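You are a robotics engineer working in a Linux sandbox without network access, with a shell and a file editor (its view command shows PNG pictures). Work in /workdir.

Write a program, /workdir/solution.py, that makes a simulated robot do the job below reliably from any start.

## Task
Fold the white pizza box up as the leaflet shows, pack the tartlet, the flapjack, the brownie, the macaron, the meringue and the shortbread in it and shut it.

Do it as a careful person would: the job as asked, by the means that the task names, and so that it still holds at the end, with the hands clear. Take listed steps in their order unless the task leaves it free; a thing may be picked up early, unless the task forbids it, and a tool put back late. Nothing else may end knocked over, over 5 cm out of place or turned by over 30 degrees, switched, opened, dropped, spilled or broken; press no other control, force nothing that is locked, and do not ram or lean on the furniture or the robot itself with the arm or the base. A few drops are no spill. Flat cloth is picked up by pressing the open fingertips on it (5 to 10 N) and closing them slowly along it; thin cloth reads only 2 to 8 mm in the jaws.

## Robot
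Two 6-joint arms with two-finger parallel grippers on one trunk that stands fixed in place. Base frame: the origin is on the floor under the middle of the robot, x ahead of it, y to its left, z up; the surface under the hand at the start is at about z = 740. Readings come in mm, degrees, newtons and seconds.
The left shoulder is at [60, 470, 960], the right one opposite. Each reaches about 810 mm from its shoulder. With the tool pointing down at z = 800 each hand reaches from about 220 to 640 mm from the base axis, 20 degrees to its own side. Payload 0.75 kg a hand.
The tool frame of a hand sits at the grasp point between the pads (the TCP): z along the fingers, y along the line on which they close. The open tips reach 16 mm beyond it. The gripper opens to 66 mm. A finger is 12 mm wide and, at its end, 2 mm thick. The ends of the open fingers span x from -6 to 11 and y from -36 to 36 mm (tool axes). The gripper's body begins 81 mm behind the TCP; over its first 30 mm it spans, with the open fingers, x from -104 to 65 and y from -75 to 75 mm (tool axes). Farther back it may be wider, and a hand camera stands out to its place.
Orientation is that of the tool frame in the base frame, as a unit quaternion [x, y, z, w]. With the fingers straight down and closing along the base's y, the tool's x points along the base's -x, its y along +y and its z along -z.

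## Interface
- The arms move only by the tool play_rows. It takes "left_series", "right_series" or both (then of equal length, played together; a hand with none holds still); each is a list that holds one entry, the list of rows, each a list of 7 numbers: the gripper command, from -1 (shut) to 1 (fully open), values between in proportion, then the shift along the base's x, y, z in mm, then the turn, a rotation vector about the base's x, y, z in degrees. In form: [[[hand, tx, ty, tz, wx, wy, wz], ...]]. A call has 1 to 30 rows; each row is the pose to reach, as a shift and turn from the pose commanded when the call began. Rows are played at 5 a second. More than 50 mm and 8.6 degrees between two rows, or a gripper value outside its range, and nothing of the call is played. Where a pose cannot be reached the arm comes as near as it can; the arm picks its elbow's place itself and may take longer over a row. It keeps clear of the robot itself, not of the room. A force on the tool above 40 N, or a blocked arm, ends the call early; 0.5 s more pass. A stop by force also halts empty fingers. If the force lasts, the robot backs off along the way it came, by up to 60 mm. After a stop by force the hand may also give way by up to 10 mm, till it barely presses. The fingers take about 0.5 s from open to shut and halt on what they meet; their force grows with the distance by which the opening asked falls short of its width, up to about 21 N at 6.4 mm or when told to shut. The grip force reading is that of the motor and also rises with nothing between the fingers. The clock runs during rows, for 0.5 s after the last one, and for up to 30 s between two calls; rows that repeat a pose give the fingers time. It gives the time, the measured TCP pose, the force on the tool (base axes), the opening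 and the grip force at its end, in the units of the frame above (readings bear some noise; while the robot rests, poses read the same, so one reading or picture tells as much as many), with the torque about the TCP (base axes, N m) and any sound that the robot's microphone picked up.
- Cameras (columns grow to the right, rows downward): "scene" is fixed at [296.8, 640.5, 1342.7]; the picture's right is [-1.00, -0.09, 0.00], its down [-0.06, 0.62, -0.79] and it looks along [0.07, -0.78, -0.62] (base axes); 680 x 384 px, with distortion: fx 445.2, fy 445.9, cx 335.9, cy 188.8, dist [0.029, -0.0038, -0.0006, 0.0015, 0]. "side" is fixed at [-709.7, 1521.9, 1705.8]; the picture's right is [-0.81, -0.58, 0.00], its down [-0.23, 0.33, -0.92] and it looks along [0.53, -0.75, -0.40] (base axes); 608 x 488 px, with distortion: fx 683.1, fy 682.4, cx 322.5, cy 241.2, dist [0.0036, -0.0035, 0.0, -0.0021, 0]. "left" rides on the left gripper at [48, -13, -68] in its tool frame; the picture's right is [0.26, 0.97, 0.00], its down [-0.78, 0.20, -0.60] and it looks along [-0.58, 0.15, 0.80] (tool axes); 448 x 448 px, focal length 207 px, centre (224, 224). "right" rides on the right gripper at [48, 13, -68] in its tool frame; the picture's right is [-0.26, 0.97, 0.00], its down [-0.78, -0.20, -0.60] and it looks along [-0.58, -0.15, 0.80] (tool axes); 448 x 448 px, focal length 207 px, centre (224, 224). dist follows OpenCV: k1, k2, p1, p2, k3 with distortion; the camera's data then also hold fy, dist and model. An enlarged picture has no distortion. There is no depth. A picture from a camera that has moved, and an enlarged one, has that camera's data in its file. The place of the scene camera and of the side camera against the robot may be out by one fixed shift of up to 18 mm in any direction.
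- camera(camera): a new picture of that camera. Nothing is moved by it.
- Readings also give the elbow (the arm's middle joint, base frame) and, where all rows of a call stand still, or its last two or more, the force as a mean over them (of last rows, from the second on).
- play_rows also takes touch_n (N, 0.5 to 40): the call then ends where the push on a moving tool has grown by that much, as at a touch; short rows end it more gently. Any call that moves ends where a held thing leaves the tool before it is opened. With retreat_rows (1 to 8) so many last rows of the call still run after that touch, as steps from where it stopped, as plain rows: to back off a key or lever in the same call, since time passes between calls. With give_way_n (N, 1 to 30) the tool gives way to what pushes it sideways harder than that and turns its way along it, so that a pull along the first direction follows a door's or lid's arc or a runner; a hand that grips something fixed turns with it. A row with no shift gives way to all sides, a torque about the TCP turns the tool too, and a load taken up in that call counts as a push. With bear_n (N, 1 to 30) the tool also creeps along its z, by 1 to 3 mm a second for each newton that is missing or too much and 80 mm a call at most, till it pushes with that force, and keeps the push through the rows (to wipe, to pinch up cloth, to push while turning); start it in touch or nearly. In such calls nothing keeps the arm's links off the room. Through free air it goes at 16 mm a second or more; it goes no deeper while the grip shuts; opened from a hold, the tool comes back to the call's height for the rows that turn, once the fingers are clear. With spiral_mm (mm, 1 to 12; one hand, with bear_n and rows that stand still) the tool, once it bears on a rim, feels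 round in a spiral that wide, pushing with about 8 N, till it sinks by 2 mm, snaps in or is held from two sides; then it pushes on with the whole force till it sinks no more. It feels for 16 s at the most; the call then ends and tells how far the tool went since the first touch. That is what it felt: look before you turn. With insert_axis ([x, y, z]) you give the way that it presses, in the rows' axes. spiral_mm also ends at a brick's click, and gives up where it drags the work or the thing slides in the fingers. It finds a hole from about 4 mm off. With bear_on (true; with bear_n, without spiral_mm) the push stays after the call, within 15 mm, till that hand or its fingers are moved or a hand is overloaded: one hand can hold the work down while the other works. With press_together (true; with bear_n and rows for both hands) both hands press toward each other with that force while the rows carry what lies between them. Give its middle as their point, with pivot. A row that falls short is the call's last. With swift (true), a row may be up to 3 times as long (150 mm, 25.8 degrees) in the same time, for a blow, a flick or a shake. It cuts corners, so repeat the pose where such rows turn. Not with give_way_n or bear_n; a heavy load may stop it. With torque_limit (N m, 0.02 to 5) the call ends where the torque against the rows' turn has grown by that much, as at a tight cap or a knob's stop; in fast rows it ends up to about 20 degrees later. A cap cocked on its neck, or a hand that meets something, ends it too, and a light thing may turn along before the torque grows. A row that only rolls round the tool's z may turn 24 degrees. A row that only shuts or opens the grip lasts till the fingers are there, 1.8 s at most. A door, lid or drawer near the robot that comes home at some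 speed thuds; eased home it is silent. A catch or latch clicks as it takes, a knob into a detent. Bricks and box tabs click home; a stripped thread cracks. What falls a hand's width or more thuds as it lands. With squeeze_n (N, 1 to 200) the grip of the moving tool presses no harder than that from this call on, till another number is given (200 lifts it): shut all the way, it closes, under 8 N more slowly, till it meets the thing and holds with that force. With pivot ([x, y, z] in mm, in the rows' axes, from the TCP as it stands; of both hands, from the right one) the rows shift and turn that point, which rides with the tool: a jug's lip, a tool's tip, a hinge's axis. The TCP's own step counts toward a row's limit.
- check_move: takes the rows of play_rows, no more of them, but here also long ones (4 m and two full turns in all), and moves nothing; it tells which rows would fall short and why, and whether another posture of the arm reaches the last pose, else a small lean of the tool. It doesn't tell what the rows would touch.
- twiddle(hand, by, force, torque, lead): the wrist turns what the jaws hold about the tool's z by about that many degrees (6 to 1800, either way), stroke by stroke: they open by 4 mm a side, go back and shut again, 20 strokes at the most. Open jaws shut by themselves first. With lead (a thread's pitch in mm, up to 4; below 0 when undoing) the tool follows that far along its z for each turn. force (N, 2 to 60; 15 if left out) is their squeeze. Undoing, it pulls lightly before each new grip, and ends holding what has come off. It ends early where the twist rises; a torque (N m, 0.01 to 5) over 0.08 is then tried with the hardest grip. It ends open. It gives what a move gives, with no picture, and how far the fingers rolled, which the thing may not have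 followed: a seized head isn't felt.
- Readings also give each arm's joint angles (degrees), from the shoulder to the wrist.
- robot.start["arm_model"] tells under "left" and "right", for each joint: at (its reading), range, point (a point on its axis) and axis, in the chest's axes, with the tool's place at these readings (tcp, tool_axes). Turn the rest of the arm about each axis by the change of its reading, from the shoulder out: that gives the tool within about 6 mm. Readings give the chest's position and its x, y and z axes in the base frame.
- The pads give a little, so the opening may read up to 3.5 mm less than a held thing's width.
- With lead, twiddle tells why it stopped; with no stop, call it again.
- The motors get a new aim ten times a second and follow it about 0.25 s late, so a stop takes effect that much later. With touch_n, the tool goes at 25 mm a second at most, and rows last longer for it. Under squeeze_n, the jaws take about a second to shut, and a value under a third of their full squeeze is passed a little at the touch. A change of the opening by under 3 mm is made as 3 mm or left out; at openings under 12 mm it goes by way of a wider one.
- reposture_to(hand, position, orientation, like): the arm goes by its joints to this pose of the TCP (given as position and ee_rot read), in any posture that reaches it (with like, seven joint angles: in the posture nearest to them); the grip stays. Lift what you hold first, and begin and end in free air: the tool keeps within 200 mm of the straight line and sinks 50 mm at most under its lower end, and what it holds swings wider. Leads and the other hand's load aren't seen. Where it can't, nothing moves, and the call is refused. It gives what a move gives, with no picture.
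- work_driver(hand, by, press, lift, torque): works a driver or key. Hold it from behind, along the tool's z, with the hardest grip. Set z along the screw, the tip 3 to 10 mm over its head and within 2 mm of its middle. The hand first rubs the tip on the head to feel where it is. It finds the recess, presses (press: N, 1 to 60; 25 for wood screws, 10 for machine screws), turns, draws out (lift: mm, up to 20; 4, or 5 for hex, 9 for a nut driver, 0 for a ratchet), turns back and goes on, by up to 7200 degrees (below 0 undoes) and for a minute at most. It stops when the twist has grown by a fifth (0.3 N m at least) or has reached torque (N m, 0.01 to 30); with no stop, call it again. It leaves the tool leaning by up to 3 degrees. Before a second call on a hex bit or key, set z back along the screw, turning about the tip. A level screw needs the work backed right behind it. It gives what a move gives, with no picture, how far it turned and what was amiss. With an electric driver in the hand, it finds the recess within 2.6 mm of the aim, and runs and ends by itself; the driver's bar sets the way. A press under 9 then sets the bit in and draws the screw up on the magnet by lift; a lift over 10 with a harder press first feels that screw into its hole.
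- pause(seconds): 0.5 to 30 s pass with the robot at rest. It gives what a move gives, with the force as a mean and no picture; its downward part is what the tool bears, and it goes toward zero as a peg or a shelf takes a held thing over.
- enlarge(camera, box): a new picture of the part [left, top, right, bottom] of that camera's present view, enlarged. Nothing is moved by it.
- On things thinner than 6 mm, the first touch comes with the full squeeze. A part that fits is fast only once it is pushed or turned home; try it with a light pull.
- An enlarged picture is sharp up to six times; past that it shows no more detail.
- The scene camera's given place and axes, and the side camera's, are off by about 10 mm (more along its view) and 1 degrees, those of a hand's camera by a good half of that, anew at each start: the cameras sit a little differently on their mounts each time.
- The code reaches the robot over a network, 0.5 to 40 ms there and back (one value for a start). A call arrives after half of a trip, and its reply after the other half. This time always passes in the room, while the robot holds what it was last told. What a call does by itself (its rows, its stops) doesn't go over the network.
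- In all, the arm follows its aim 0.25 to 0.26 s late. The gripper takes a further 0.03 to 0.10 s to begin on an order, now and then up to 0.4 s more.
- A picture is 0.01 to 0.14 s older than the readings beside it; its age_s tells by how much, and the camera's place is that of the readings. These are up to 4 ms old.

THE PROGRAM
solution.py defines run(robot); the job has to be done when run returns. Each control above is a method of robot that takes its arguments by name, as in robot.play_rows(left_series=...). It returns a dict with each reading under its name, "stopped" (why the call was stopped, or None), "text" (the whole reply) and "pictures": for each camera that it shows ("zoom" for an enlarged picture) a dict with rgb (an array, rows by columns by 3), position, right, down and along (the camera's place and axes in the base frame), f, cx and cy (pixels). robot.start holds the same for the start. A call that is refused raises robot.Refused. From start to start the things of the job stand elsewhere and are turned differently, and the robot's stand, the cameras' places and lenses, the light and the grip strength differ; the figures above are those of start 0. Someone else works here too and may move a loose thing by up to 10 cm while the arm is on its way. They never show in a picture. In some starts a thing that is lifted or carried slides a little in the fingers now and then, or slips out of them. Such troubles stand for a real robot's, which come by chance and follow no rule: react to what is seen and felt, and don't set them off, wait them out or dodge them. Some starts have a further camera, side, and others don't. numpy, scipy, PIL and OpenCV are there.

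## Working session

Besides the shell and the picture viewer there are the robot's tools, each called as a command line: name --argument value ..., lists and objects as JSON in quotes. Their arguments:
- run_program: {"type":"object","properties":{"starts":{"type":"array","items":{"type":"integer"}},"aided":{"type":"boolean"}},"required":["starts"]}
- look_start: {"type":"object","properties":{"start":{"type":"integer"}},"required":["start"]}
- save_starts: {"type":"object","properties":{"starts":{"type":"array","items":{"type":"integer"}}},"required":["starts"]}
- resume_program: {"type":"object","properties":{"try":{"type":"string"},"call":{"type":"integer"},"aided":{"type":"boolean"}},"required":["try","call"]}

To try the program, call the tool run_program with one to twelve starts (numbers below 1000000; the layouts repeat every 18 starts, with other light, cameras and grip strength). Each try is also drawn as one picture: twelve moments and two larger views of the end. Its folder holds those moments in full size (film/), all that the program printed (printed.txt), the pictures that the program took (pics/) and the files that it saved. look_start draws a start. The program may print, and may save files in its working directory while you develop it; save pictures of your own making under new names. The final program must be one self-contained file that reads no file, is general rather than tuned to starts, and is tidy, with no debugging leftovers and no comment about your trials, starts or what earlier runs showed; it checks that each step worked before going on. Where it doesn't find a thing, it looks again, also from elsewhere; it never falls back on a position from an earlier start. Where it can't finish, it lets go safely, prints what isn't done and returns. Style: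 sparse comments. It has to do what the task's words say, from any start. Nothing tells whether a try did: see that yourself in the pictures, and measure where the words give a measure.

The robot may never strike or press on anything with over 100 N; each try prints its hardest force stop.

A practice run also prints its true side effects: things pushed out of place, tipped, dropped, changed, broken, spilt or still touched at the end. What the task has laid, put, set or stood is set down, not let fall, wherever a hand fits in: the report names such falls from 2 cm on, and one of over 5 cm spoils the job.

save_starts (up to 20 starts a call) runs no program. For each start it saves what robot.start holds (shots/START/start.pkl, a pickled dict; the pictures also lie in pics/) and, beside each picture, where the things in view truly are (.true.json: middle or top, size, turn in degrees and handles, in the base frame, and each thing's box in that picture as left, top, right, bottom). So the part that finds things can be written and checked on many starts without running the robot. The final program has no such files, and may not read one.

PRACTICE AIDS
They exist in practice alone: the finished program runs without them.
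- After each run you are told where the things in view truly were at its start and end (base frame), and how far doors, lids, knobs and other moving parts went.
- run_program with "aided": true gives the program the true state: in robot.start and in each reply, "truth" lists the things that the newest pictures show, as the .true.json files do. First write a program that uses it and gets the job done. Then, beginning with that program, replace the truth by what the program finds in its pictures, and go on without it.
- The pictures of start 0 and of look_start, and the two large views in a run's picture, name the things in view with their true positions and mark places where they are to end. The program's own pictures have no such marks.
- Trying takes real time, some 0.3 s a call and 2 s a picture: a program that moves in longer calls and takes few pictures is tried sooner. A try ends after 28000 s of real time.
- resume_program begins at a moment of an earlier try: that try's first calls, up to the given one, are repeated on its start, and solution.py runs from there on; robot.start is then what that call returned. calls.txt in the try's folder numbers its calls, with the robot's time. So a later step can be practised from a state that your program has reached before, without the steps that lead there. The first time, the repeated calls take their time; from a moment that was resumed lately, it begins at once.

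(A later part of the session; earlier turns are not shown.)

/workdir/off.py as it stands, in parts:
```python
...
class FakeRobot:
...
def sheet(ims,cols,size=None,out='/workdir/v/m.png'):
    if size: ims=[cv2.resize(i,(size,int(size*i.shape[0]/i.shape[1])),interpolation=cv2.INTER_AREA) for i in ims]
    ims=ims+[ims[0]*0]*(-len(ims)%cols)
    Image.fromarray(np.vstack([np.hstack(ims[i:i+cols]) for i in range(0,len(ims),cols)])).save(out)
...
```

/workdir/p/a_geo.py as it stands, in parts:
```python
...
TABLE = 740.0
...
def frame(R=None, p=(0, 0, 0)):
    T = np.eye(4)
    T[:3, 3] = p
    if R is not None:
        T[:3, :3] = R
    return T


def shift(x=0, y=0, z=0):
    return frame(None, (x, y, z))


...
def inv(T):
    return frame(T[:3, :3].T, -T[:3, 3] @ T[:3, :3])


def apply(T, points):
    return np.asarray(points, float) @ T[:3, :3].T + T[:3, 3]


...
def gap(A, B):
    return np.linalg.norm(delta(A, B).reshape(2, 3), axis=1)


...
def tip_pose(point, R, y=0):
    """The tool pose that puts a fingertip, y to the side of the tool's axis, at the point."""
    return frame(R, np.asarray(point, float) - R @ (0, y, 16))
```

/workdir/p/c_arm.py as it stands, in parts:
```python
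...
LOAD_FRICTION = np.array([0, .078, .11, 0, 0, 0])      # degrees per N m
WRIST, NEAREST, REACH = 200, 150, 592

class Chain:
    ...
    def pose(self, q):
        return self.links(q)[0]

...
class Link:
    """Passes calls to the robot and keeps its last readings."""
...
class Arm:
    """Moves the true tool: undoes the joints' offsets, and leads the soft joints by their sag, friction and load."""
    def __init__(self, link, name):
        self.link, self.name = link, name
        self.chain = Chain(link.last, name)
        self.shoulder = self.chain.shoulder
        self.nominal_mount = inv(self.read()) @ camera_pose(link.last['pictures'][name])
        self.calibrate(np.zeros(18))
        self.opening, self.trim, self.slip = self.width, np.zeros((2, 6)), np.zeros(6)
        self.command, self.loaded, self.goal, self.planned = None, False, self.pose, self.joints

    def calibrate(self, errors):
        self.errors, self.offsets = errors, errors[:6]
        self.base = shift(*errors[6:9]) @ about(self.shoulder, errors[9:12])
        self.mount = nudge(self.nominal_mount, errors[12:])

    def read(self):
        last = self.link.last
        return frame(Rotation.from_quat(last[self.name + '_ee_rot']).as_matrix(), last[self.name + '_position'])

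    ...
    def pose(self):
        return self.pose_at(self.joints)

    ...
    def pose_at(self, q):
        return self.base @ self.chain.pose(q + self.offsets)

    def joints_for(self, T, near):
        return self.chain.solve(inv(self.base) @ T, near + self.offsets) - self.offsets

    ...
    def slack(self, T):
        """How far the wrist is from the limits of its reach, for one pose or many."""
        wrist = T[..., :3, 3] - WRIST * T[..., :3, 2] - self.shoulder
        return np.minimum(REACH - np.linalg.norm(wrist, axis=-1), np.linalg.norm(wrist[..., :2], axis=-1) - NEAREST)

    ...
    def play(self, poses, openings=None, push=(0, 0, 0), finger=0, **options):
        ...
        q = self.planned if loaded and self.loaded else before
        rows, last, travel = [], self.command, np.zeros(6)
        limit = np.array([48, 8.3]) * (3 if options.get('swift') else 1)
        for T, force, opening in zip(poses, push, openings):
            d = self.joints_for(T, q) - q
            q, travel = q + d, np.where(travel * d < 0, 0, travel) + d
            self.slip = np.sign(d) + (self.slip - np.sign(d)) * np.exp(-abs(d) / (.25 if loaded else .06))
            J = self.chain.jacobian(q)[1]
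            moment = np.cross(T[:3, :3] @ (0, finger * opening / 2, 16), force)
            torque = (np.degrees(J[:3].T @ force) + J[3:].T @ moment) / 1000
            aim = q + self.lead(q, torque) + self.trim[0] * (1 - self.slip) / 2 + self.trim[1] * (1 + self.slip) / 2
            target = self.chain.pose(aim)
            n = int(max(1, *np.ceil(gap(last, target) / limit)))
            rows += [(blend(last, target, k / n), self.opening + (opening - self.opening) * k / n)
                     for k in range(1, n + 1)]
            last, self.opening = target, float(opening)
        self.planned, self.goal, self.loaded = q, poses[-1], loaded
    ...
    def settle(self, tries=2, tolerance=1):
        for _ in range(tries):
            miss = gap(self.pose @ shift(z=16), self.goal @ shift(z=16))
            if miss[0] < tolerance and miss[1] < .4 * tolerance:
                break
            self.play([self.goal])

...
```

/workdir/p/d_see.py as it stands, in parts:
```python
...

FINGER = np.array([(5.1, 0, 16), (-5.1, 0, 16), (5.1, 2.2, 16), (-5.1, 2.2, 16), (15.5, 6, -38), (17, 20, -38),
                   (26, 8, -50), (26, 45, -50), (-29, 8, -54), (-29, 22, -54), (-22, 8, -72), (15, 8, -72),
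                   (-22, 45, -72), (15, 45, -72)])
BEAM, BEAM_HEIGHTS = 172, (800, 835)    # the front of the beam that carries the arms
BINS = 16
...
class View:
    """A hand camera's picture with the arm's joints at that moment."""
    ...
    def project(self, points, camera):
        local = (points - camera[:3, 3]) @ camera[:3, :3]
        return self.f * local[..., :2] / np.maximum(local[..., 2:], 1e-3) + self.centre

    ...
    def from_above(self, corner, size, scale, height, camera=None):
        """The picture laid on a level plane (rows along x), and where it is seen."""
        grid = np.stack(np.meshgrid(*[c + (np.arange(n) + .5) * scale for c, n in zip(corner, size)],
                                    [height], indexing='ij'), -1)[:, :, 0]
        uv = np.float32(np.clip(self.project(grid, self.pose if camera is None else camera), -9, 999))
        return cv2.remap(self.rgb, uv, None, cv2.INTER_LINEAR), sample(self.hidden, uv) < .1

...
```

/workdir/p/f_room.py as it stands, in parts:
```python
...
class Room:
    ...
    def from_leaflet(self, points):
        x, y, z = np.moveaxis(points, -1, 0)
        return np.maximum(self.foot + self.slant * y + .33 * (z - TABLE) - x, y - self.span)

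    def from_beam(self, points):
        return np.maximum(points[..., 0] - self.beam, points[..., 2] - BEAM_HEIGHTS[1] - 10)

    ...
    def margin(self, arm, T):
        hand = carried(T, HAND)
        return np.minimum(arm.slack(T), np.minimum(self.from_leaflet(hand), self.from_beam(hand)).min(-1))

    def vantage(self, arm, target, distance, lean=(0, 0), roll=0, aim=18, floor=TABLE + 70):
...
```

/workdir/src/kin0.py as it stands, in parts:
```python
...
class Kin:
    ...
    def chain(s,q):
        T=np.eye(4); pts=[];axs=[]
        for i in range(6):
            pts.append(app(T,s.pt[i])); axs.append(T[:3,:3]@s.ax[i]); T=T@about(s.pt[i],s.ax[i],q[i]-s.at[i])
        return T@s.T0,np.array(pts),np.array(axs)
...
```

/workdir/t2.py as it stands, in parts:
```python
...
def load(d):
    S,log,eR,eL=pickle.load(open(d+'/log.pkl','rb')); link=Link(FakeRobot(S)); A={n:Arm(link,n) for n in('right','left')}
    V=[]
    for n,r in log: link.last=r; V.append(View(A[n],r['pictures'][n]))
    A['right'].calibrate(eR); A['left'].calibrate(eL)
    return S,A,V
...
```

run_program --starts '[4,14,10,2,8,13]'

```text
start 4: the program ran to its end; ended at 65 s after 62 calls; force stops 0; side effects: none; picture: runs/085_start4/film.png
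truly, at the start (base frame, mm): white pizza box middle [428.0, -202.0, 741.0], turned -169.0 degrees; tartlet middle [379.0, 247.0, 753.0], turned -175.0 degrees; white pizza box inside top [429.0, -204.0, 743.0], turned -169.0 degrees; flapjack middle [297.0, 246.0, 753.0], turned -91.0 degrees; brownie middle [379.0, 161.0, 754.0], turned 176.0 degrees; macaron middle [297.0, 160.0, 754.0], turned -172.0 degrees; meringue middle [380.0, 75.0, 754.0], turned -86.0 degrees; shortbread middle [298.0, 74.0, 752.0], turned -93.0 degrees; small baking tray middle [338.0, 160.0, 744.0], turned -179.0 degrees; white pizza box right front ear middle [281.0, -95.0, 741.0], turned to -0.0 degrees (shut 90.0, open 0.0); white pizza box wall top middle [399.0, -47.0, 741.0], turned to 0.0 degrees (shut 90.0, open 0.0); white pizza box inner wall middle [394.0, -20.0, 741.0], turned to 0.0 degrees (shut 90.0, open 0.0); white pizza box front wall middle [404.0, -74.0, 741.0], turned to -0.0 degrees (shut 90.0, open 0.0); white pizza box right side middle [305.0, -225.0, 741.0], turned to 0.0 degrees (shut 90.0, open 0.0); white pizza box left front ear middle [527.0, -49.0, 741.0], turned to -0.0 degrees (shut 90.0, open 0.0); white pizza box left side middle [552.0, -179.0, 741.0], turned to 0.0 degrees (shut 90.0, open 0.0)
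truly, at the end (base frame, mm): white pizza box middle [428.0, -202.0, 741.0], turned -169.0 degrees; tartlet middle [379.0, 247.0, 753.0], turned -175.0 degrees; white pizza box inside top [429.0, -204.0, 743.0], turned -169.0 degrees; flapjack middle [297.0, 246.0, 753.0], turned -91.0 degrees; brownie middle [379.0, 161.0, 754.0], turned 176.0 degrees; macaron middle [297.0, 160.0, 754.0], turned -172.0 degrees; meringue middle [380.0, 75.0, 754.0], turned -86.0 degrees; shortbread middle [298.0, 74.0, 752.0], turned -93.0 degrees; white pizza box right lid wing middle [363.0, -479.0, 741.0], turned to 0.0 degrees (shut 90.0, open 0.0); white pizza box right back ear middle [329.0, -353.0, 741.0], turned to 0.0 degrees (shut 90.0, open 0.0); small baking tray middle [338.0, 160.0, 744.0], turned -179.0 degrees; white pizza box lid middle [476.0, -454.0, 741.0], turned to 0.0 degrees (shut 90.0, open 0.0); white pizza box back wall middle [453.0, -331.0, 741.0], turned to -0.0 degrees (shut 90.0, open 0.0); white pizza box lid flap middle [498.0, -573.0, 741.0], turned to 0.0 degrees (shut 90.0, open 0.0); white pizza box right side middle [305.0, -225.0, 741.0], turned to 0.0 degrees (shut 90.0, open 0.0); white pizza box left lid wing middle [591.0, -436.0, 741.0], turned to 0.0 degrees (shut 90.0, open 0.0)
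truly, parts that move: white pizza box right front ear turns from 90 (shut) to 0 (open) degrees: -0 at the start, -0 to -0 on the way, -0 at the end; white pizza box wall top turns from 90 (shut) to 0 (open) degrees: 0 at the start, 0 to 0 on the way, 0 at the end; white pizza box inner wall turns from 90 (shut) to 0 (open) degrees: 0 at the start, 0 to 0 on the way, 0 at the end; white pizza box front wall turns from 90 (shut) to 0 (open) degrees: -0 at the start, -0 to -0 on the way, -0 at the end; white pizza box right side turns from 90 (shut) to 0 (open) degrees: 0 at the start, 0 to 0 on the way, 0 at the end; white pizza box left front ear turns from 90 (shut) to 0 (open) degrees: -0 at the start, -0 to -0 on the way, -0 at the end; white pizza box left side turns from 90 (shut) to 0 (open) degrees: 0 at the start, 0 to 0 on the way, 0 at the end; white pizza box back wall turns from 90 (shut) to 0 (open) degrees: -0 at the start, -0 to -0 on the way, -0 at the end
[ 425.3 -213.8  189.4] [1.4 3.7 4.4 1.7 1.5 3.7 2.7 5.1 1.9 2.1 1.5 2.  0.9 2.9 3.8 2.4 1.2]
[-1.2 -1.   1.2  0.3  1.4 -1.6  0.9 -2.5  1.  -0.2  0.3 -0.1 -3.4 -1.5 -0.7  0.4 -0.3 -0.1]
[ 0.9 -0.4 -0.8  2.7 -4.1  2.  -0.9  2.5  2.2  0.6  0.6 -0.1 -4.6 -0.9  4.1  0.1 -0.3 -0.1]

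start 14: the program ran to its end; ended at 64 s after 62 calls; force stops 0; side effects: none; picture: runs/085_start14/film.png
truly, at the start (base frame, mm): white pizza box middle [384.0, -169.0, 741.0], turned -176.0 degrees; tartlet middle [348.0, 98.0, 753.0], turned 14.0 degrees; white pizza box inside top [384.0, -171.0, 743.0], turned -176.0 degrees; flapjack middle [429.0, 112.0, 753.0], turned 98.0 degrees; brownie middle [333.0, 183.0, 754.0], turned 5.0 degrees; macaron middle [414.0, 197.0, 754.0], turned 17.0 degrees; meringue middle [319.0, 267.0, 754.0], turned 103.0 degrees; shortbread middle [399.0, 281.0, 752.0], turned 96.0 degrees; white pizza box front wall middle [376.0, -39.0, 741.0], turned to -0.0 degrees (shut 90.0, open 0.0); white pizza box wall top middle [374.0, -11.0, 741.0], turned to 0.0 degrees (shut 90.0, open 0.0); white pizza box right front ear middle [250.0, -45.0, 741.0], turned to -0.0 degrees (shut 90.0, open 0.0); white pizza box inner wall middle [372.0, 15.0, 741.0], turned to 0.0 degrees (shut 90.0, open 0.0); white pizza box right side middle [259.0, -177.0, 741.0], turned to 0.0 degrees (shut 90.0, open 0.0); white pizza box left front ear middle [501.0, -29.0, 741.0], turned to -0.0 degrees (shut 90.0, open 0.0); white pizza box left side middle [509.0, -161.0, 741.0], turned to 0.0 degrees (shut 90.0, open 0.0); small baking tray middle [374.0, 190.0, 744.0], turned 10.0 degrees
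truly, at the end (base frame, mm): white pizza box middle [384.0, -169.0, 741.0], turned -176.0 degrees; tartlet middle [348.0, 98.0, 753.0], turned 14.0 degrees; white pizza box inside top [384.0, -171.0, 743.0], turned -176.0 degrees; flapjack middle [429.0, 112.0, 753.0], turned 98.0 degrees; brownie middle [333.0, 183.0, 754.0], turned 5.0 degrees; macaron middle [414.0, 197.0, 754.0], turned 17.0 degrees; meringue middle [319.0, 267.0, 754.0], turned 103.0 degrees; shortbread middle [399.0, 281.0, 752.0], turned 96.0 degrees; white pizza box right lid wing middle [285.0, -436.0, 741.0], turned to 0.0 degrees (shut 90.0, open 0.0); white pizza box lid middle [401.0, -425.0, 741.0], turned to 0.0 degrees (shut 90.0, open 0.0); small baking tray middle [374.0, 190.0, 744.0], turned 10.0 degrees; white pizza box lid flap middle [408.0, -546.0, 741.0], turned to 0.0 degrees (shut 90.0, open 0.0); white pizza box right back ear middle [267.0, -307.0, 741.0], turned to 0.0 degrees (shut 90.0, open 0.0); white pizza box back wall middle [392.0, -300.0, 741.0], turned to -0.0 degrees (shut 90.0, open 0.0); white pizza box left lid wing middle [516.0, -421.0, 741.0], turned to 0.0 degrees (shut 90.0, open 0.0); white pizza box left back ear middle [518.0, -291.0, 741.0], turned to 0.0 degrees (shut 90.0, open 0.0)
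truly, parts that move: white pizza box front wall turns from 90 (shut) to 0 (open) degrees: -0 at the start, -0 to -0 on the way, -0 at the end; white pizza box wall top turns from 90 (shut) to 0 (open) degrees: 0 at the start, 0 to 0 on the way, 0 at the end; white pizza box right front ear turns from 90 (shut) to 0 (open) degrees: -0 at the start, -0 to -0 on the way, -0 at the end; white pizza box inner wall turns from 90 (shut) to 0 (open) degrees: 0 at the start, 0 to 0 on the way, 0 at the end; white pizza box right side turns from 90 (shut) to 0 (open) degrees: 0 at the start, 0 to 0 on the way, 0 at the end; white pizza box left front ear turns from 90 (shut) to 0 (open) degrees: -0 at the start, -0 to -0 on the way, -0 at the end; white pizza box left side turns from 90 (shut) to 0 (open) degrees: 0 at the start, 0 to 0 on the way, 0 at the end; white pizza box back wall turns from 90 (shut) to 0 (open) degrees: -0 at the start, -0 to -0 on the way, -0 at the end
r 2 miss [6.8 1.3] ag 0.99 295 [ 3.1 -2.3  0.7  0.6  0.1 -0.2]
l 0 miss [8.2 1.2] ag 0.97 364 [-5.9 13.9 -3.9 -0.7  1.9  1.3]
[ 386.2 -166.   184.3] [3.1 2.5 4.5 1.5 0.9 2.7 2.4 3.5 2.2 2.3 1.1 2.1 1.1 2.7 2.4 2.2 1.9]
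[-0.   0.1 -0.6  2.  -0.6 -0.5 -0.3 -0.9 -2.3  0.1  0.1 -0.   4.3 -2.3 -0.5 -0.1  0.6  0. ]
[-0.8  0.5  0.3  2.2  0.3 -0.2  0.3  0.9 -0.3 -0.4 -0.6  0.1 11.1 -1.2  1.5  0.1 -0.2 -0. ]

start 10: the program crashed; ended at 18 s after 19 calls; force stops 0; side effects: none; picture: runs/085_start10/film.png
truly, at the start (base frame, mm): white pizza box middle [267.0, -233.0, 741.0], turned 173.0 degrees; tartlet middle [441.0, -21.0, 753.0], turned 27.0 degrees; white pizza box inside top [267.0, -234.0, 743.0], turned 173.0 degrees; flapjack middle [516.0, 12.0, 753.0], turned 111.0 degrees; brownie middle [407.0, 58.0, 754.0], turned 18.0 degrees; macaron middle [483.0, 91.0, 754.0], turned 30.0 degrees; meringue middle [374.0, 138.0, 754.0], turned 116.0 degrees; shortbread middle [449.0, 170.0, 752.0], turned 109.0 degrees; small baking tray middle [445.0, 75.0, 744.0], turned 23.0 degrees; white pizza box front wall middle [283.0, -103.0, 741.0], turned to -0.0 degrees (shut 90.0, open 0.0); white pizza box left front ear middle [408.0, -117.0, 741.0], turned to -0.0 degrees (shut 90.0, open 0.0); white pizza box wall top middle [287.0, -76.0, 741.0], turned to 0.0 degrees (shut 90.0, open 0.0); white pizza box left side middle [392.0, -249.0, 741.0], turned to 0.0 degrees (shut 90.0, open 0.0); white pizza box inner wall middle [290.0, -49.0, 741.0], turned to 0.0 degrees (shut 90.0, open 0.0); white pizza box back wall middle [250.0, -362.0, 741.0], turned to -0.0 degrees (shut 90.0, open 0.0); white pizza box left back ear middle [375.0, -378.0, 741.0], turned to 0.0 degrees (shut 90.0, open 0.0)
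truly, at the end (base frame, mm): white pizza box middle [267.0, -233.0, 741.0], turned 173.0 degrees; tartlet middle [441.0, -21.0, 753.0], turned 27.0 degrees; white pizza box inside top [267.0, -234.0, 743.0], turned 173.0 degrees; flapjack middle [516.0, 12.0, 753.0], turned 111.0 degrees; brownie middle [407.0, 58.0, 754.0], turned 18.0 degrees; macaron middle [483.0, 91.0, 754.0], turned 30.0 degrees; meringue middle [374.0, 138.0, 754.0], turned 116.0 degrees; shortbread middle [449.0, 170.0, 752.0], turned 109.0 degrees; white pizza box back wall middle [250.0, -362.0, 741.0], turned to -0.0 degrees (shut 90.0, open 0.0); white pizza box lid middle [235.0, -487.0, 741.0], turned to 0.0 degrees (shut 90.0, open 0.0); white pizza box left lid wing middle [349.0, -505.0, 741.0], turned to 0.0 degrees (shut 90.0, open 0.0); white pizza box left back ear middle [375.0, -378.0, 741.0], turned to 0.0 degrees (shut 90.0, open 0.0); white pizza box lid flap middle [219.0, -607.0, 741.0], turned to 0.0 degrees (shut 90.0, open 0.0); white pizza box left side middle [392.0, -249.0, 741.0], turned to 0.0 degrees (shut 90.0, open 0.0); white pizza box front wall middle [283.0, -103.0, 741.0], turned to -0.0 degrees (shut 90.0, open 0.0); white pizza box wall top middle [287.0, -76.0, 741.0], turned to 0.0 degrees (shut 90.0, open 0.0)
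truly, parts that move: white pizza box front wall turns from 90 (shut) to 0 (open) degrees: -0 at the start, -0 to -0 on the way, -0 at the end; white pizza box left front ear turns from 90 (shut) to 0 (open) degrees: -0 at the start, -0 to -0 on the way, -0 at the end; white pizza box wall top turns from 90 (shut) to 0 (open) degrees: 0 at the start, 0 to 0 on the way, 0 at the end; white pizza box left side turns from 90 (shut) to 0 (open) degrees: 0 at the start, 0 to 0 on the way, 0 at the end; white pizza box inner wall turns from 90 (shut) to 0 (open) degrees: 0 at the start, 0 to 0 on the way, 0 at the end; white pizza box back wall turns from 90 (shut) to 0 (open) degrees: -0 at the start, -0 to -0 on the way, -0 at the end; white pizza box left back ear turns from 90 (shut) to 0 (open) degrees: 0 at the start, 0 to 0 on the way, 0 at the end; white pizza box lid turns from 90 (shut) to 0 (open) degrees: 0 at the start, 0 to 0 on the way, 0 at the end
Traceback (most recent call last):
  File "solution.py", line 798, in run
    T=room.vantage(A,apply(on_table(pose),(*pt,0)),d,lean,roll); A.fly(T,66 if k%2==0 else 36)
                                                                 ~~~~~^^^^^^^^^^^^^^^^^^^^^^^^
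  File "solution.py", line 420, in fly
    self.play(poses, opening, **({'swift': True} if speed > 1 else {}))
    ~~~~~~~~~^^^^^^^^^^^^^^^^^^^^^^^^^^^^^^^^^^^^^^^^^^^^^^^^^^^^^^^^^^
  File "solution.py", line 384, in play
    self.lose('astray')
    ~~~~~~~~~^^^^^^^^^^
  File "solution.py", line 402, in lose
    raise Blocked(f'{self.name} arm: {why}')
<run_path>.Blocked: right arm: astray

start 2: the program ran to its end; ended at 63 s after 62 calls; force stops 0; side effects: none; picture: runs/085_start2/film.png
truly, at the start (base frame, mm): white pizza box middle [505.0, -363.0, 741.0], turned 153.0 degrees; tartlet middle [656.0, 103.0, 753.0], turned 128.0 degrees; white pizza box inside top [504.0, -364.0, 743.0], turned 153.0 degrees; flapjack middle [610.0, 171.0, 753.0], turned -148.0 degrees; brownie middle [585.0, 54.0, 754.0], turned 119.0 degrees; macaron middle [539.0, 122.0, 754.0], turned 131.0 degrees; meringue middle [514.0, 6.0, 754.0], turned -143.0 degrees; shortbread middle [468.0, 74.0, 752.0], turned -150.0 degrees; white pizza box right front ear middle [452.0, -188.0, 741.0], turned to -0.0 degrees (shut 90.0, open 0.0); white pizza box right side middle [393.0, -306.0, 741.0], turned to 0.0 degrees (shut 90.0, open 0.0); small baking tray middle [562.0, 88.0, 744.0], turned 124.0 degrees; white pizza box right back ear middle [335.0, -423.0, 741.0], turned to 0.0 degrees (shut 90.0, open 0.0); white pizza box front wall middle [564.0, -246.0, 741.0], turned to -0.0 degrees (shut 90.0, open 0.0); white pizza box wall top middle [576.0, -221.0, 741.0], turned to 0.0 degrees (shut 90.0, open 0.0); white pizza box inner wall middle [588.0, -197.0, 741.0], turned to 0.0 degrees (shut 90.0, open 0.0)
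truly, at the end (base frame, mm): white pizza box middle [505.0, -363.0, 741.0], turned 153.0 degrees; tartlet middle [656.0, 103.0, 753.0], turned 128.0 degrees; white pizza box inside top [504.0, -364.0, 743.0], turned 153.0 degrees; flapjack middle [610.0, 171.0, 753.0], turned -148.0 degrees; brownie middle [585.0, 54.0, 754.0], turned 119.0 degrees; macaron middle [539.0, 122.0, 754.0], turned 131.0 degrees; meringue middle [514.0, 6.0, 754.0], turned -143.0 degrees; shortbread middle [468.0, 74.0, 752.0], turned -150.0 degrees; white pizza box right lid wing middle [285.0, -543.0, 741.0], turned to 0.0 degrees (shut 90.0, open 0.0); white pizza box right back ear middle [335.0, -423.0, 741.0], turned to 0.0 degrees (shut 90.0, open 0.0); white pizza box lid middle [391.0, -592.0, 741.0], turned to 0.0 degrees (shut 90.0, open 0.0); white pizza box back wall middle [447.0, -480.0, 741.0], turned to -0.0 degrees (shut 90.0, open 0.0); white pizza box right side middle [393.0, -306.0, 741.0], turned to 0.0 degrees (shut 90.0, open 0.0); white pizza box lid flap middle [336.0, -700.0, 741.0], turned to 0.0 degrees (shut 90.0, open 0.0); white pizza box left lid wing middle [493.0, -647.0, 741.0], turned to 0.0 degrees (shut 90.0, open 0.0); white pizza box left back ear middle [559.0, -535.0, 741.0], turned to 0.0 degrees (shut 90.0, open 0.0)
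truly, parts that move: white pizza box right front ear turns from 90 (shut) to 0 (open) degrees: -0 at the start, -0 to -0 on the way, -0 at the end; white pizza box right side turns from 90 (shut) to 0 (open) degrees: 0 at the start, 0 to 0 on the way, 0 at the end; white pizza box right back ear turns from 90 (shut) to 0 (open) degrees: 0 at the start, 0 to 0 on the way, 0 at the end; white pizza box front wall turns from 90 (shut) to 0 (open) degrees: -0 at the start, -0 to -0 on the way, -0 at the end; white pizza box wall top turns from 90 (shut) to 0 (open) degrees: 0 at the start, 0 to 0 on the way, 0 at the end; white pizza box inner wall turns from 90 (shut) to 0 (open) degrees: 0 at the start, 0 to 0 on the way, 0 at the end; white pizza box back wall turns from 90 (shut) to 0 (open) degrees: -0 at the start, -0 to -0 on the way, -0 at the end; white pizza box right lid wing turns from 90 (shut) to 0 (open) degrees: 0 at the start, 0 to 0 on the way, 0 at the end
r 0 miss [7.  0.3] ag 0.89 388 [-25.5  -0.2   1.1  -0.7  -0.3   0.2]
[ 511.8 -354.9  154.4] [4.6 5.8 6.  1.1 3.6 2.2 3.1 3.7 2.6 1.7 2.5 2.6 2.5 2.6 2.8 2.7 1.2]
[ 1.8  0.1  0.  -3.4 -2.9 -4.6 -1.9  3.9 -0.9 -0.5 -0.2  0.2 -5.5 -7.   9.5  0.1  0.2 -0.2]
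[-0.4 -0.8  0.3 -1.5  2.6 -1.6  1.9 -3.9 -6.2  0.1  0.1  0.  -8.3  5.6  4.8  0.3  0.3  0.1]

start 8: the program ran to its end; ended at 66 s after 62 calls; force stops 0; side effects: none; picture: runs/085_start8/film.png
truly, at the start (base frame, mm): white pizza box middle [348.0, -148.0, 741.0], turned 179.0 degrees; tartlet middle [622.0, 291.0, 753.0], turned 163.0 degrees; white pizza box inside top [348.0, -150.0, 743.0], turned 179.0 degrees; flapjack middle [546.0, 321.0, 753.0], turned -113.0 degrees; brownie middle [591.0, 211.0, 754.0], turned 154.0 degrees; macaron middle [514.0, 241.0, 754.0], turned 166.0 degrees; meringue middle [559.0, 131.0, 754.0], turned -108.0 degrees; shortbread middle [483.0, 161.0, 752.0], turned -115.0 degrees; white pizza box right front ear middle [225.0, -14.0, 741.0], turned to -0.0 degrees (shut 90.0, open 0.0); white pizza box front wall middle [350.0, -17.0, 741.0], turned to -0.0 degrees (shut 90.0, open 0.0); white pizza box wall top middle [351.0, 10.0, 741.0], turned to 0.0 degrees (shut 90.0, open 0.0); white pizza box inner wall middle [351.0, 37.0, 741.0], turned to 0.0 degrees (shut 90.0, open 0.0); white pizza box right side middle [223.0, -146.0, 741.0], turned to 0.0 degrees (shut 90.0, open 0.0); white pizza box left front ear middle [476.0, -17.0, 741.0], turned to -0.0 degrees (shut 90.0, open 0.0); white pizza box left side middle [474.0, -150.0, 741.0], turned to 0.0 degrees (shut 90.0, open 0.0); white pizza box right back ear middle [221.0, -276.0, 741.0], turned to 0.0 degrees (shut 90.0, open 0.0)
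truly, at the end (base frame, mm): white pizza box middle [348.0, -148.0, 741.0], turned 179.0 degrees; tartlet middle [622.0, 291.0, 753.0], turned 163.0 degrees; white pizza box inside top [348.0, -150.0, 743.0], turned 179.0 degrees; flapjack middle [546.0, 321.0, 753.0], turned -113.0 degrees; brownie middle [591.0, 211.0, 754.0], turned 154.0 degrees; macaron middle [514.0, 241.0, 754.0], turned 166.0 degrees; meringue middle [559.0, 131.0, 754.0], turned -108.0 degrees; shortbread middle [483.0, 161.0, 752.0], turned -115.0 degrees; white pizza box lid flap middle [342.0, -525.0, 741.0], turned to 0.0 degrees (shut 90.0, open 0.0); white pizza box right lid wing middle [228.0, -406.0, 741.0], turned to 0.0 degrees (shut 90.0, open 0.0); white pizza box lid middle [344.0, -404.0, 741.0], turned to 0.0 degrees (shut 90.0, open 0.0); white pizza box left lid wing middle [460.0, -409.0, 741.0], turned to 0.0 degrees (shut 90.0, open 0.0); white pizza box back wall middle [346.0, -279.0, 741.0], turned to -0.0 degrees (shut 90.0, open 0.0); white pizza box right back ear middle [221.0, -276.0, 741.0], turned to 0.0 degrees (shut 90.0, open 0.0); small baking tray middle [552.0, 226.0, 744.0], turned 159.0 degrees; white pizza box left back ear middle [472.0, -280.0, 741.0], turned to 0.0 degrees (shut 90.0, open 0.0)
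truly, parts that move: white pizza box right front ear turns from 90 (shut) to 0 (open) degrees: -0 at the start, -0 to -0 on the way, -0 at the end; white pizza box front wall turns from 90 (shut) to 0 (open) degrees: -0 at the start, -0 to -0 on the way, -0 at the end; white pizza box wall top turns from 90 (shut) to 0 (open) degrees: 0 at the start, 0 to 0 on the way, 0 at the end; white pizza box inner wall turns from 90 (shut) to 0 (open) degrees: 0 at the start, 0 to 0 on the way, 0 at the end; white pizza box right side turns from 90 (shut) to 0 (open) degrees: 0 at the start, 0 to 0 on the way, 0 at the end; white pizza box left front ear turns from 90 (shut) to 0 (open) degrees: -0 at the start, -0 to -0 on the way, -0 at the end; white pizza box left side turns from 90 (shut) to 0 (open) degrees: 0 at the start, 0 to 0 on the way, 0 at the end; white pizza box right back ear turns from 90 (shut) to 0 (open) degrees: 0 at the start, 0 to 0 on the way, 0 at the end
[ 351.4 -145.2  180.1] [1.8 4.  5.9 1.6 1.5 2.2 3.3 3.3 1.5 2.6 2.5 2.6 2.  4.5 2.3 4.2 3.7]
[ 0.8  0.5 -0.3  0.  -2.5  0.5 -1.7 -1.  -1.3 -0.  -0.4  0.1 -2.5  0.3 -6.6 -0.3 -0.4  0. ]
[-1.5  0.2  0.3  3.4  1.2  0.4  1.7  1.  -0.5 -0.6 -0.1  0.2  2.9  1.7  0.2 -0.1 -0.4 -0.1]

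start 13: the program ran to its end; ended at 65 s after 62 calls; force stops 0; side effects: none; picture: runs/085_start13/film.png
truly, at the start (base frame, mm): white pizza box middle [361.0, -262.0, 741.0], turned 168.0 degrees; tartlet middle [532.0, 112.0, 753.0], turned 102.0 degrees; white pizza box inside top [360.0, -264.0, 743.0], turned 168.0 degrees; flapjack middle [520.0, 193.0, 753.0], turned -174.0 degrees; brownie middle [447.0, 100.0, 754.0], turned 93.0 degrees; macaron middle [435.0, 181.0, 754.0], turned 105.0 degrees; meringue middle [362.0, 87.0, 754.0], turned -169.0 degrees; shortbread middle [350.0, 168.0, 752.0], turned -176.0 degrees; white pizza box front wall middle [388.0, -134.0, 741.0], turned to -0.0 degrees (shut 90.0, open 0.0); white pizza box wall top middle [394.0, -107.0, 741.0], turned to 0.0 degrees (shut 90.0, open 0.0); small baking tray middle [441.0, 140.0, 744.0], turned 98.0 degrees; white pizza box inner wall middle [399.0, -81.0, 741.0], turned to 0.0 degrees (shut 90.0, open 0.0); white pizza box right front ear middle [266.0, -106.0, 741.0], turned to -0.0 degrees (shut 90.0, open 0.0); white pizza box left front ear middle [511.0, -159.0, 741.0], turned to -0.0 degrees (shut 90.0, open 0.0); white pizza box right side middle [238.0, -236.0, 741.0], turned to 0.0 degrees (shut 90.0, open 0.0); white pizza box left side middle [484.0, -288.0, 741.0], turned to 0.0 degrees (shut 90.0, open 0.0)
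truly, at the end (base frame, mm): white pizza box middle [361.0, -262.0, 741.0], turned 168.0 degrees; tartlet middle [532.0, 112.0, 753.0], turned 102.0 degrees; white pizza box inside top [360.0, -264.0, 743.0], turned 168.0 degrees; flapjack middle [520.0, 193.0, 753.0], turned -174.0 degrees; brownie middle [447.0, 100.0, 754.0], turned 93.0 degrees; macaron middle [435.0, 181.0, 754.0], turned 105.0 degrees; meringue middle [362.0, 87.0, 754.0], turned -169.0 degrees; shortbread middle [350.0, 168.0, 752.0], turned -176.0 degrees; white pizza box lid middle [308.0, -513.0, 741.0], turned to 0.0 degrees (shut 90.0, open 0.0); white pizza box right lid wing middle [193.0, -492.0, 741.0], turned to 0.0 degrees (shut 90.0, open 0.0); white pizza box back wall middle [334.0, -390.0, 741.0], turned to -0.0 degrees (shut 90.0, open 0.0); white pizza box left lid wing middle [420.0, -540.0, 741.0], turned to 0.0 degrees (shut 90.0, open 0.0); white pizza box lid flap middle [282.0, -631.0, 741.0], turned to 0.0 degrees (shut 90.0, open 0.0); white pizza box right back ear middle [211.0, -363.0, 741.0], turned to 0.0 degrees (shut 90.0, open 0.0); white pizza box left back ear middle [456.0, -415.0, 741.0], turned to 0.0 degrees (shut 90.0, open 0.0); small baking tray middle [441.0, 140.0, 744.0], turned 98.0 degrees
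truly, parts that move: white pizza box front wall turns from 90 (shut) to 0 (open) degrees: -0 at the start, -0 to -0 on the way, -0 at the end; white pizza box wall top turns from 90 (shut) to 0 (open) degrees: 0 at the start, 0 to 0 on the way, 0 at the end; white pizza box inner wall turns from 90 (shut) to 0 (open) degrees: 0 at the start, 0 to 0 on the way, 0 at the end; white pizza box right front ear turns from 90 (shut) to 0 (open) degrees: -0 at the start, -0 to -0 on the way, -0 at the end; white pizza box left front ear turns from 90 (shut) to 0 (open) degrees: -0 at the start, -0 to -0 on the way, -0 at the end; white pizza box right side turns from 90 (shut) to 0 (open) degrees: 0 at the start, 0 to 0 on the way, 0 at the end; white pizza box left side turns from 90 (shut) to 0 (open) degrees: 0 at the start, 0 to 0 on the way, 0 at the end; white pizza box back wall turns from 90 (shut) to 0 (open) degrees: -0 at the start, -0 to -0 on the way, -0 at the end
l 3 miss [6.2 0.8] ag 0.98 202 [-2.5  0.  -1.2  0.1 -0.3 -0.2]
[ 363.  -258.2  168.6] [4.8 3.8 6.4 1.3 1.5 2.1 2.4 3.5 1.5 1.2 1.5 3.2 1.6 2.9 2.5 2.5 2.3]
[ 0.7 -0.2  1.  -0.6 -2.8  2.1 -0.   2.4  0.9 -0.2 -0.3  0.1 -1.6 -4.6 -0.5 -0.2  0.4  0.2]
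[ 0.4 -0.1 -0.4 -2.3  1.8 -2.5  0.  -2.4 -2.2  0.2 -0.1 -0.   0.2  4.2  1.4 -0.1 -0.3  0.1]
```

```bash
cd /workdir; tail -4 runs/085_start10/calls.txt | cut -c1-600; python3 - <<'E'
from off import *
S,log,_,_=pickle.load(open('runs/085_start10/log.pkl','rb'))
for n,r in log: print(r['right_position'],r['right_joint angles'],r['text'][:0])
E
ls runs/085_start10 runs/085_start10/film
```

```text
16 15.7 s play_rows
17 17.0 s pause
18 17.0 s camera
19 18.5 s play_rows
[237.0, -342.2, 995.6] [33.3, -28.1, 0.0, 129.2, 2.8, 75.3, -4.3] 
[192.7, -266.8, 915.4] [57.3, -27.4, 0.0, 147.6, -0.8, 39.7, 70.1] 
[292.9, -203.9, 899.9] [35.5, 6.3, 0.0, 118.0, 28.6, 57.9, 76.5] 
[262.7, -514.8, 906.4] [-22.8, -9.5, 0.0, 134.0, 11.3, 71.2, 11.5] 
[239.3, -470.3, 881.9] [18.8, -14.4, 0.0, 145.4, -19.1, 62.5, 17.6] 
runs/085_start10:
calls.txt
film
film.png
log.pkl
pics
printed.txt
solution.py

runs/085_start10/film:
00_0s.png
01_0s.png
02_6s.png
03_6s.png
04_6s.png
05_11s.png
06_11s.png
07_17s.png
08_17s.png
09_17s.png
10_18s.png
11_18s.png
```

View /workdir/runs/085_start10/film.png

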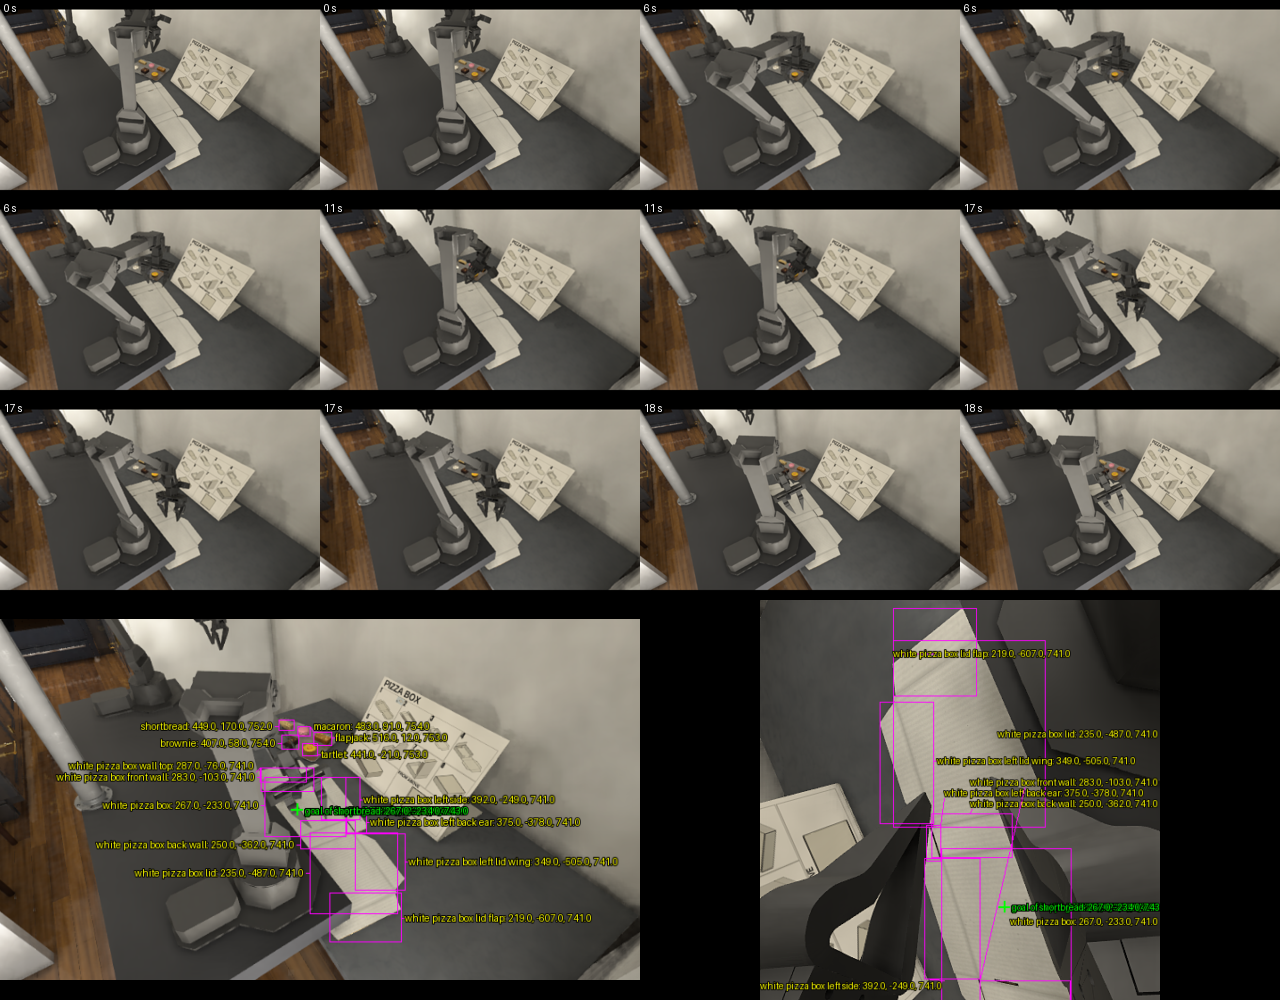

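```bash
cd /workdir; python3 - <<'E'
s=open('p/f_room.py').read()
s=s.replace('''        return np.minimum(arm.slack(T), np.minimum(self.from_leaflet(hand), self.from_beam(hand)).min(-1))
''','''        from_shoulder = np.linalg.norm((hand - arm.shoulder)[..., :2], axis=-1) - 110
        return np.minimum(arm.slack(T), np.min([self.from_leaflet(hand), self.from_beam(hand), from_shoulder], (0, -1)))
''')
open('p/f_room.py','w').write(s)
E
cat > t2.py <<'E'
from off import *
def load(d):
    S,log,eR,eL=pickle.load(open(d+'/log.pkl','rb')); link=Link(FakeRobot(S)); A={n:Arm(link,n) for n in('right','left')}
    A['right'].calibrate(eR); A['left'].calibrate(eL)
    V=[]
    for n,r in log: link.last=r; V.append(View(A[n],r['pictures'][n]))
    return S,A,V
E
cat > t5.py <<'E'
from t2 import *
ims=[]
for n in (4,14,2,8,13):
    S,A,V=load(f'runs/085_start{n}')
    for a in A:
        vs=[v for v in V if v.arm.name==a and v.width>60]; m=np.mean([v.log for v in vs],0); v=vs[0]
        im=np.uint8(np.clip((m-m.min())/(m.max()-m.min())*255*1.3,0,255)); im=cv2.cvtColor(im,cv2.COLOR_GRAY2RGB)
        for side in (1,-1):
            P=(FINGER[:4]+(0,v.width/2,0))*(1,side,1); uv=v.project(P,A[a].mount); c=uv.mean(0).astype(int)
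            cr=cv2.resize(im[c[1]-24:c[1]+36,c[0]-30:c[0]+30],None,fx=5,fy=5,interpolation=cv2.INTER_CUBIC)
            for u in uv: cv2.circle(cr,tuple(((u-c+(30,24)+.5)*5).astype(int)),3,(255,0,0),-1)
            ims.append(cr)
sheet(ims,4)
E
python3 t5.py
```

```text
(no output)
```

View /workdir/v/m.png

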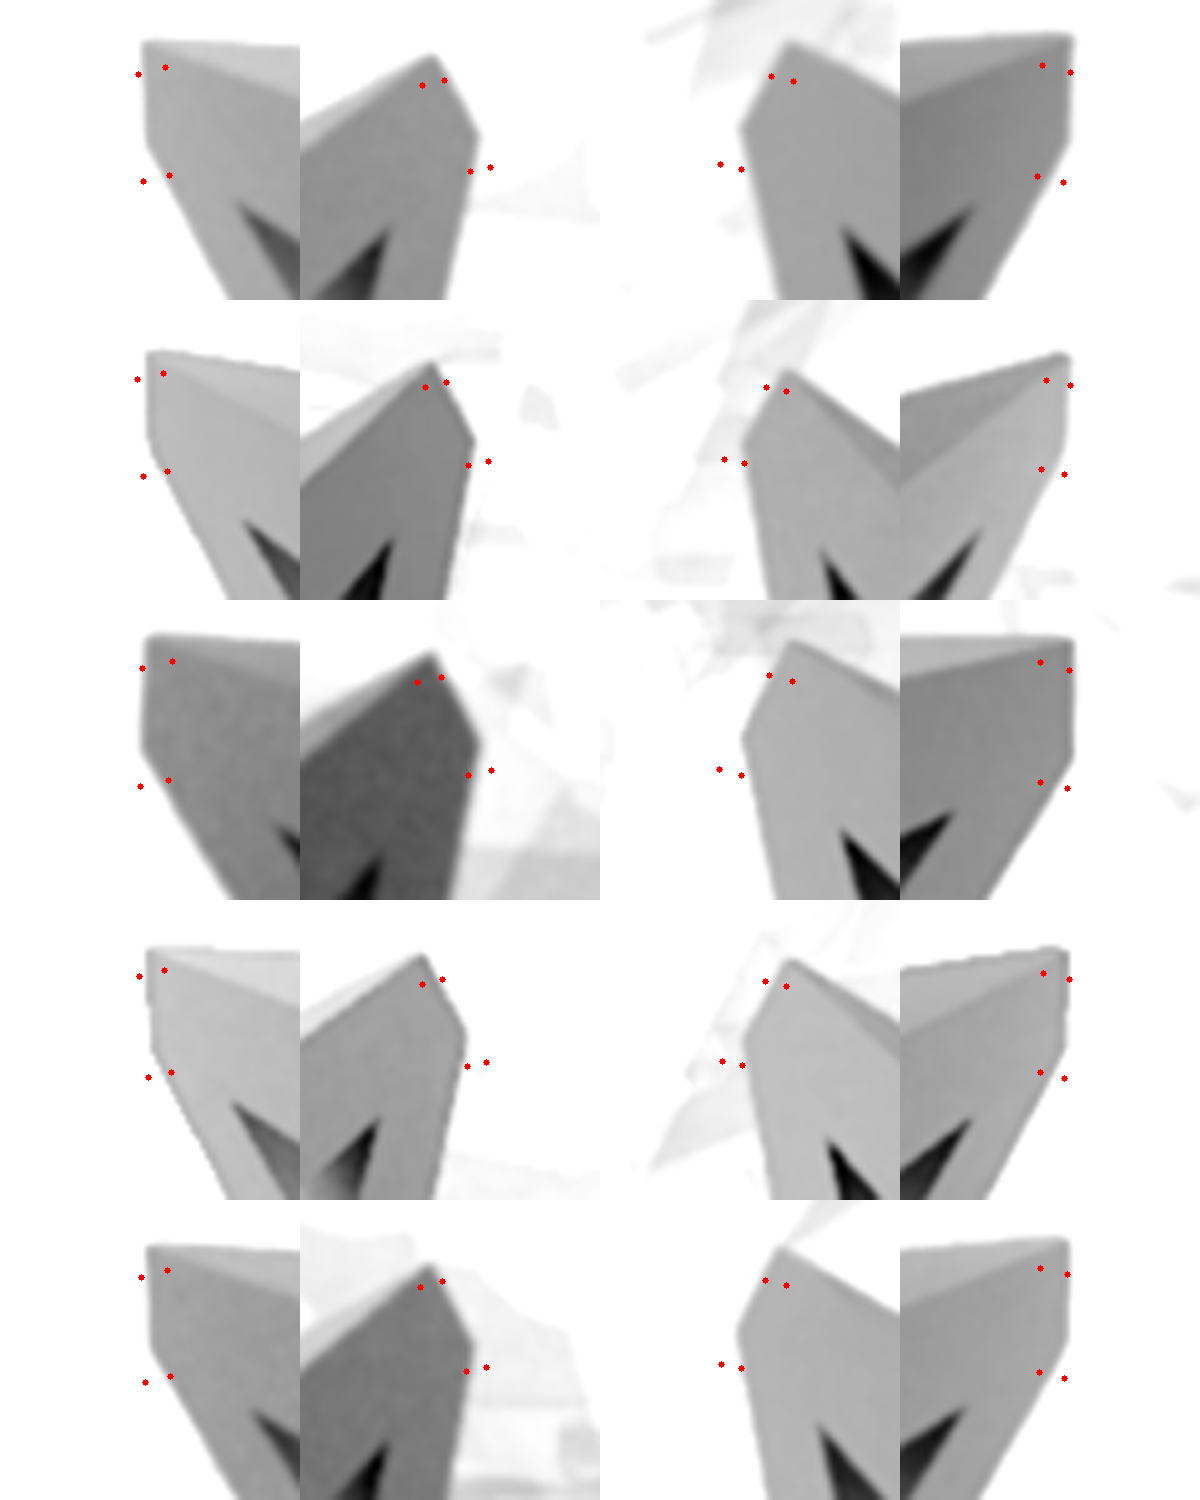

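```bash
cd /workdir; python3 - <<'E'
s=open('p/a_geo.py').read()
s=s.replace('''    """The tool pose that puts a fingertip, y to the side of the tool's axis, at the point."""
    return frame(R, np.asarray(point, float) - R @ (0, y, 16))''','''    """The hand's pose that puts a fingertip, y to the side of its middle, at the point."""
    return frame(R, np.asarray(point, float) - y * R[:, 1])''')
open('p/a_geo.py','w').write(s)
s=open('p/c_arm.py').read()
s=s.replace("WRIST, NEAREST, REACH = 200, 150, 592","TIPS = shift(3, 0, 16)    # a hand's pose is that of the point between its fingertips\nWRIST, NEAREST, REACH = 216, 150, 592")
s=s.replace("inv(self.read()) @ camera_pose","inv(self.read() @ TIPS) @ camera_pose")
s=s.replace("self.chain.pose(q + self.offsets)\n","self.chain.pose(q + self.offsets) @ TIPS\n").replace("inv(self.base) @ T, near","inv(self.base) @ T @ inv(TIPS), near")
s=s.replace("T[:3, :3] @ (0, finger * opening / 2, 16)","T[:3, :3] @ apply(TIPS, Y * finger * opening / 2)")
s=s.replace("gap(self.pose @ shift(z=16), self.goal @ shift(z=16))","gap(self.pose, self.goal)")
open('p/c_arm.py','w').write(s)
s=open('p/d_see.py').read()
i=s.index('FINGER = '); j=s.index('BEAM, BEAM_H')
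s=s[:i]+'''FINGER = np.array([(5.1, 0, 0), (-5.1, 0, 0), (5.1, 2.2, 0), (-5.1, 2.2, 0), (15.5, 6, -54), (17, 20, -54),
                   (26, 8, -66), (26, 45, -66), (-29, 8, -70), (-29, 22, -70), (-22, 8, -88), (15, 8, -88),
                   (-22, 45, -88), (15, 45, -88)])
'''+s[j:]
open('p/d_see.py','w').write(s)
s=open('p/f_room.py').read()
i=s.index('HAND = '); j=s.index('TRAY = ')
s=s[:i]+'''HAND = np.array([(x, side * y, z) for side in (1, -1) for x, y, z in
                 [(0, 36, 0), (0, 78, -94), (0, 78, -130), (77, 30, -84), (77, 20, -130), (-107, 35, -106),
                  (-107, 20, -155), (-70, 70, -110), (35, 35, -230), (-35, 35, -230)]])
'''+s[j:]
open('p/f_room.py','w').write(s)
E
cat > t6.py <<'E'
from t2 import *
ims=[]
for n in (4,14,2,8,13):
    S,A,V=load(f'runs/085_start{n}')
    st=[v.from_above((100,-850),(230,450),3,TABLE) for v in V]
    for sel in (range(0,9),range(9,11)):
        a=np.array([np.where(st[k][1][...,None],st[k][0],np.nan) for k in sel]); m=np.nan_to_num(np.nanmedian(a,0))
        ims.append(np.uint8(m)[::-1,::-1])
sheet(ims,2,760)
E
python3 t6.py 2>/dev/null
```

```text
(no output)
```

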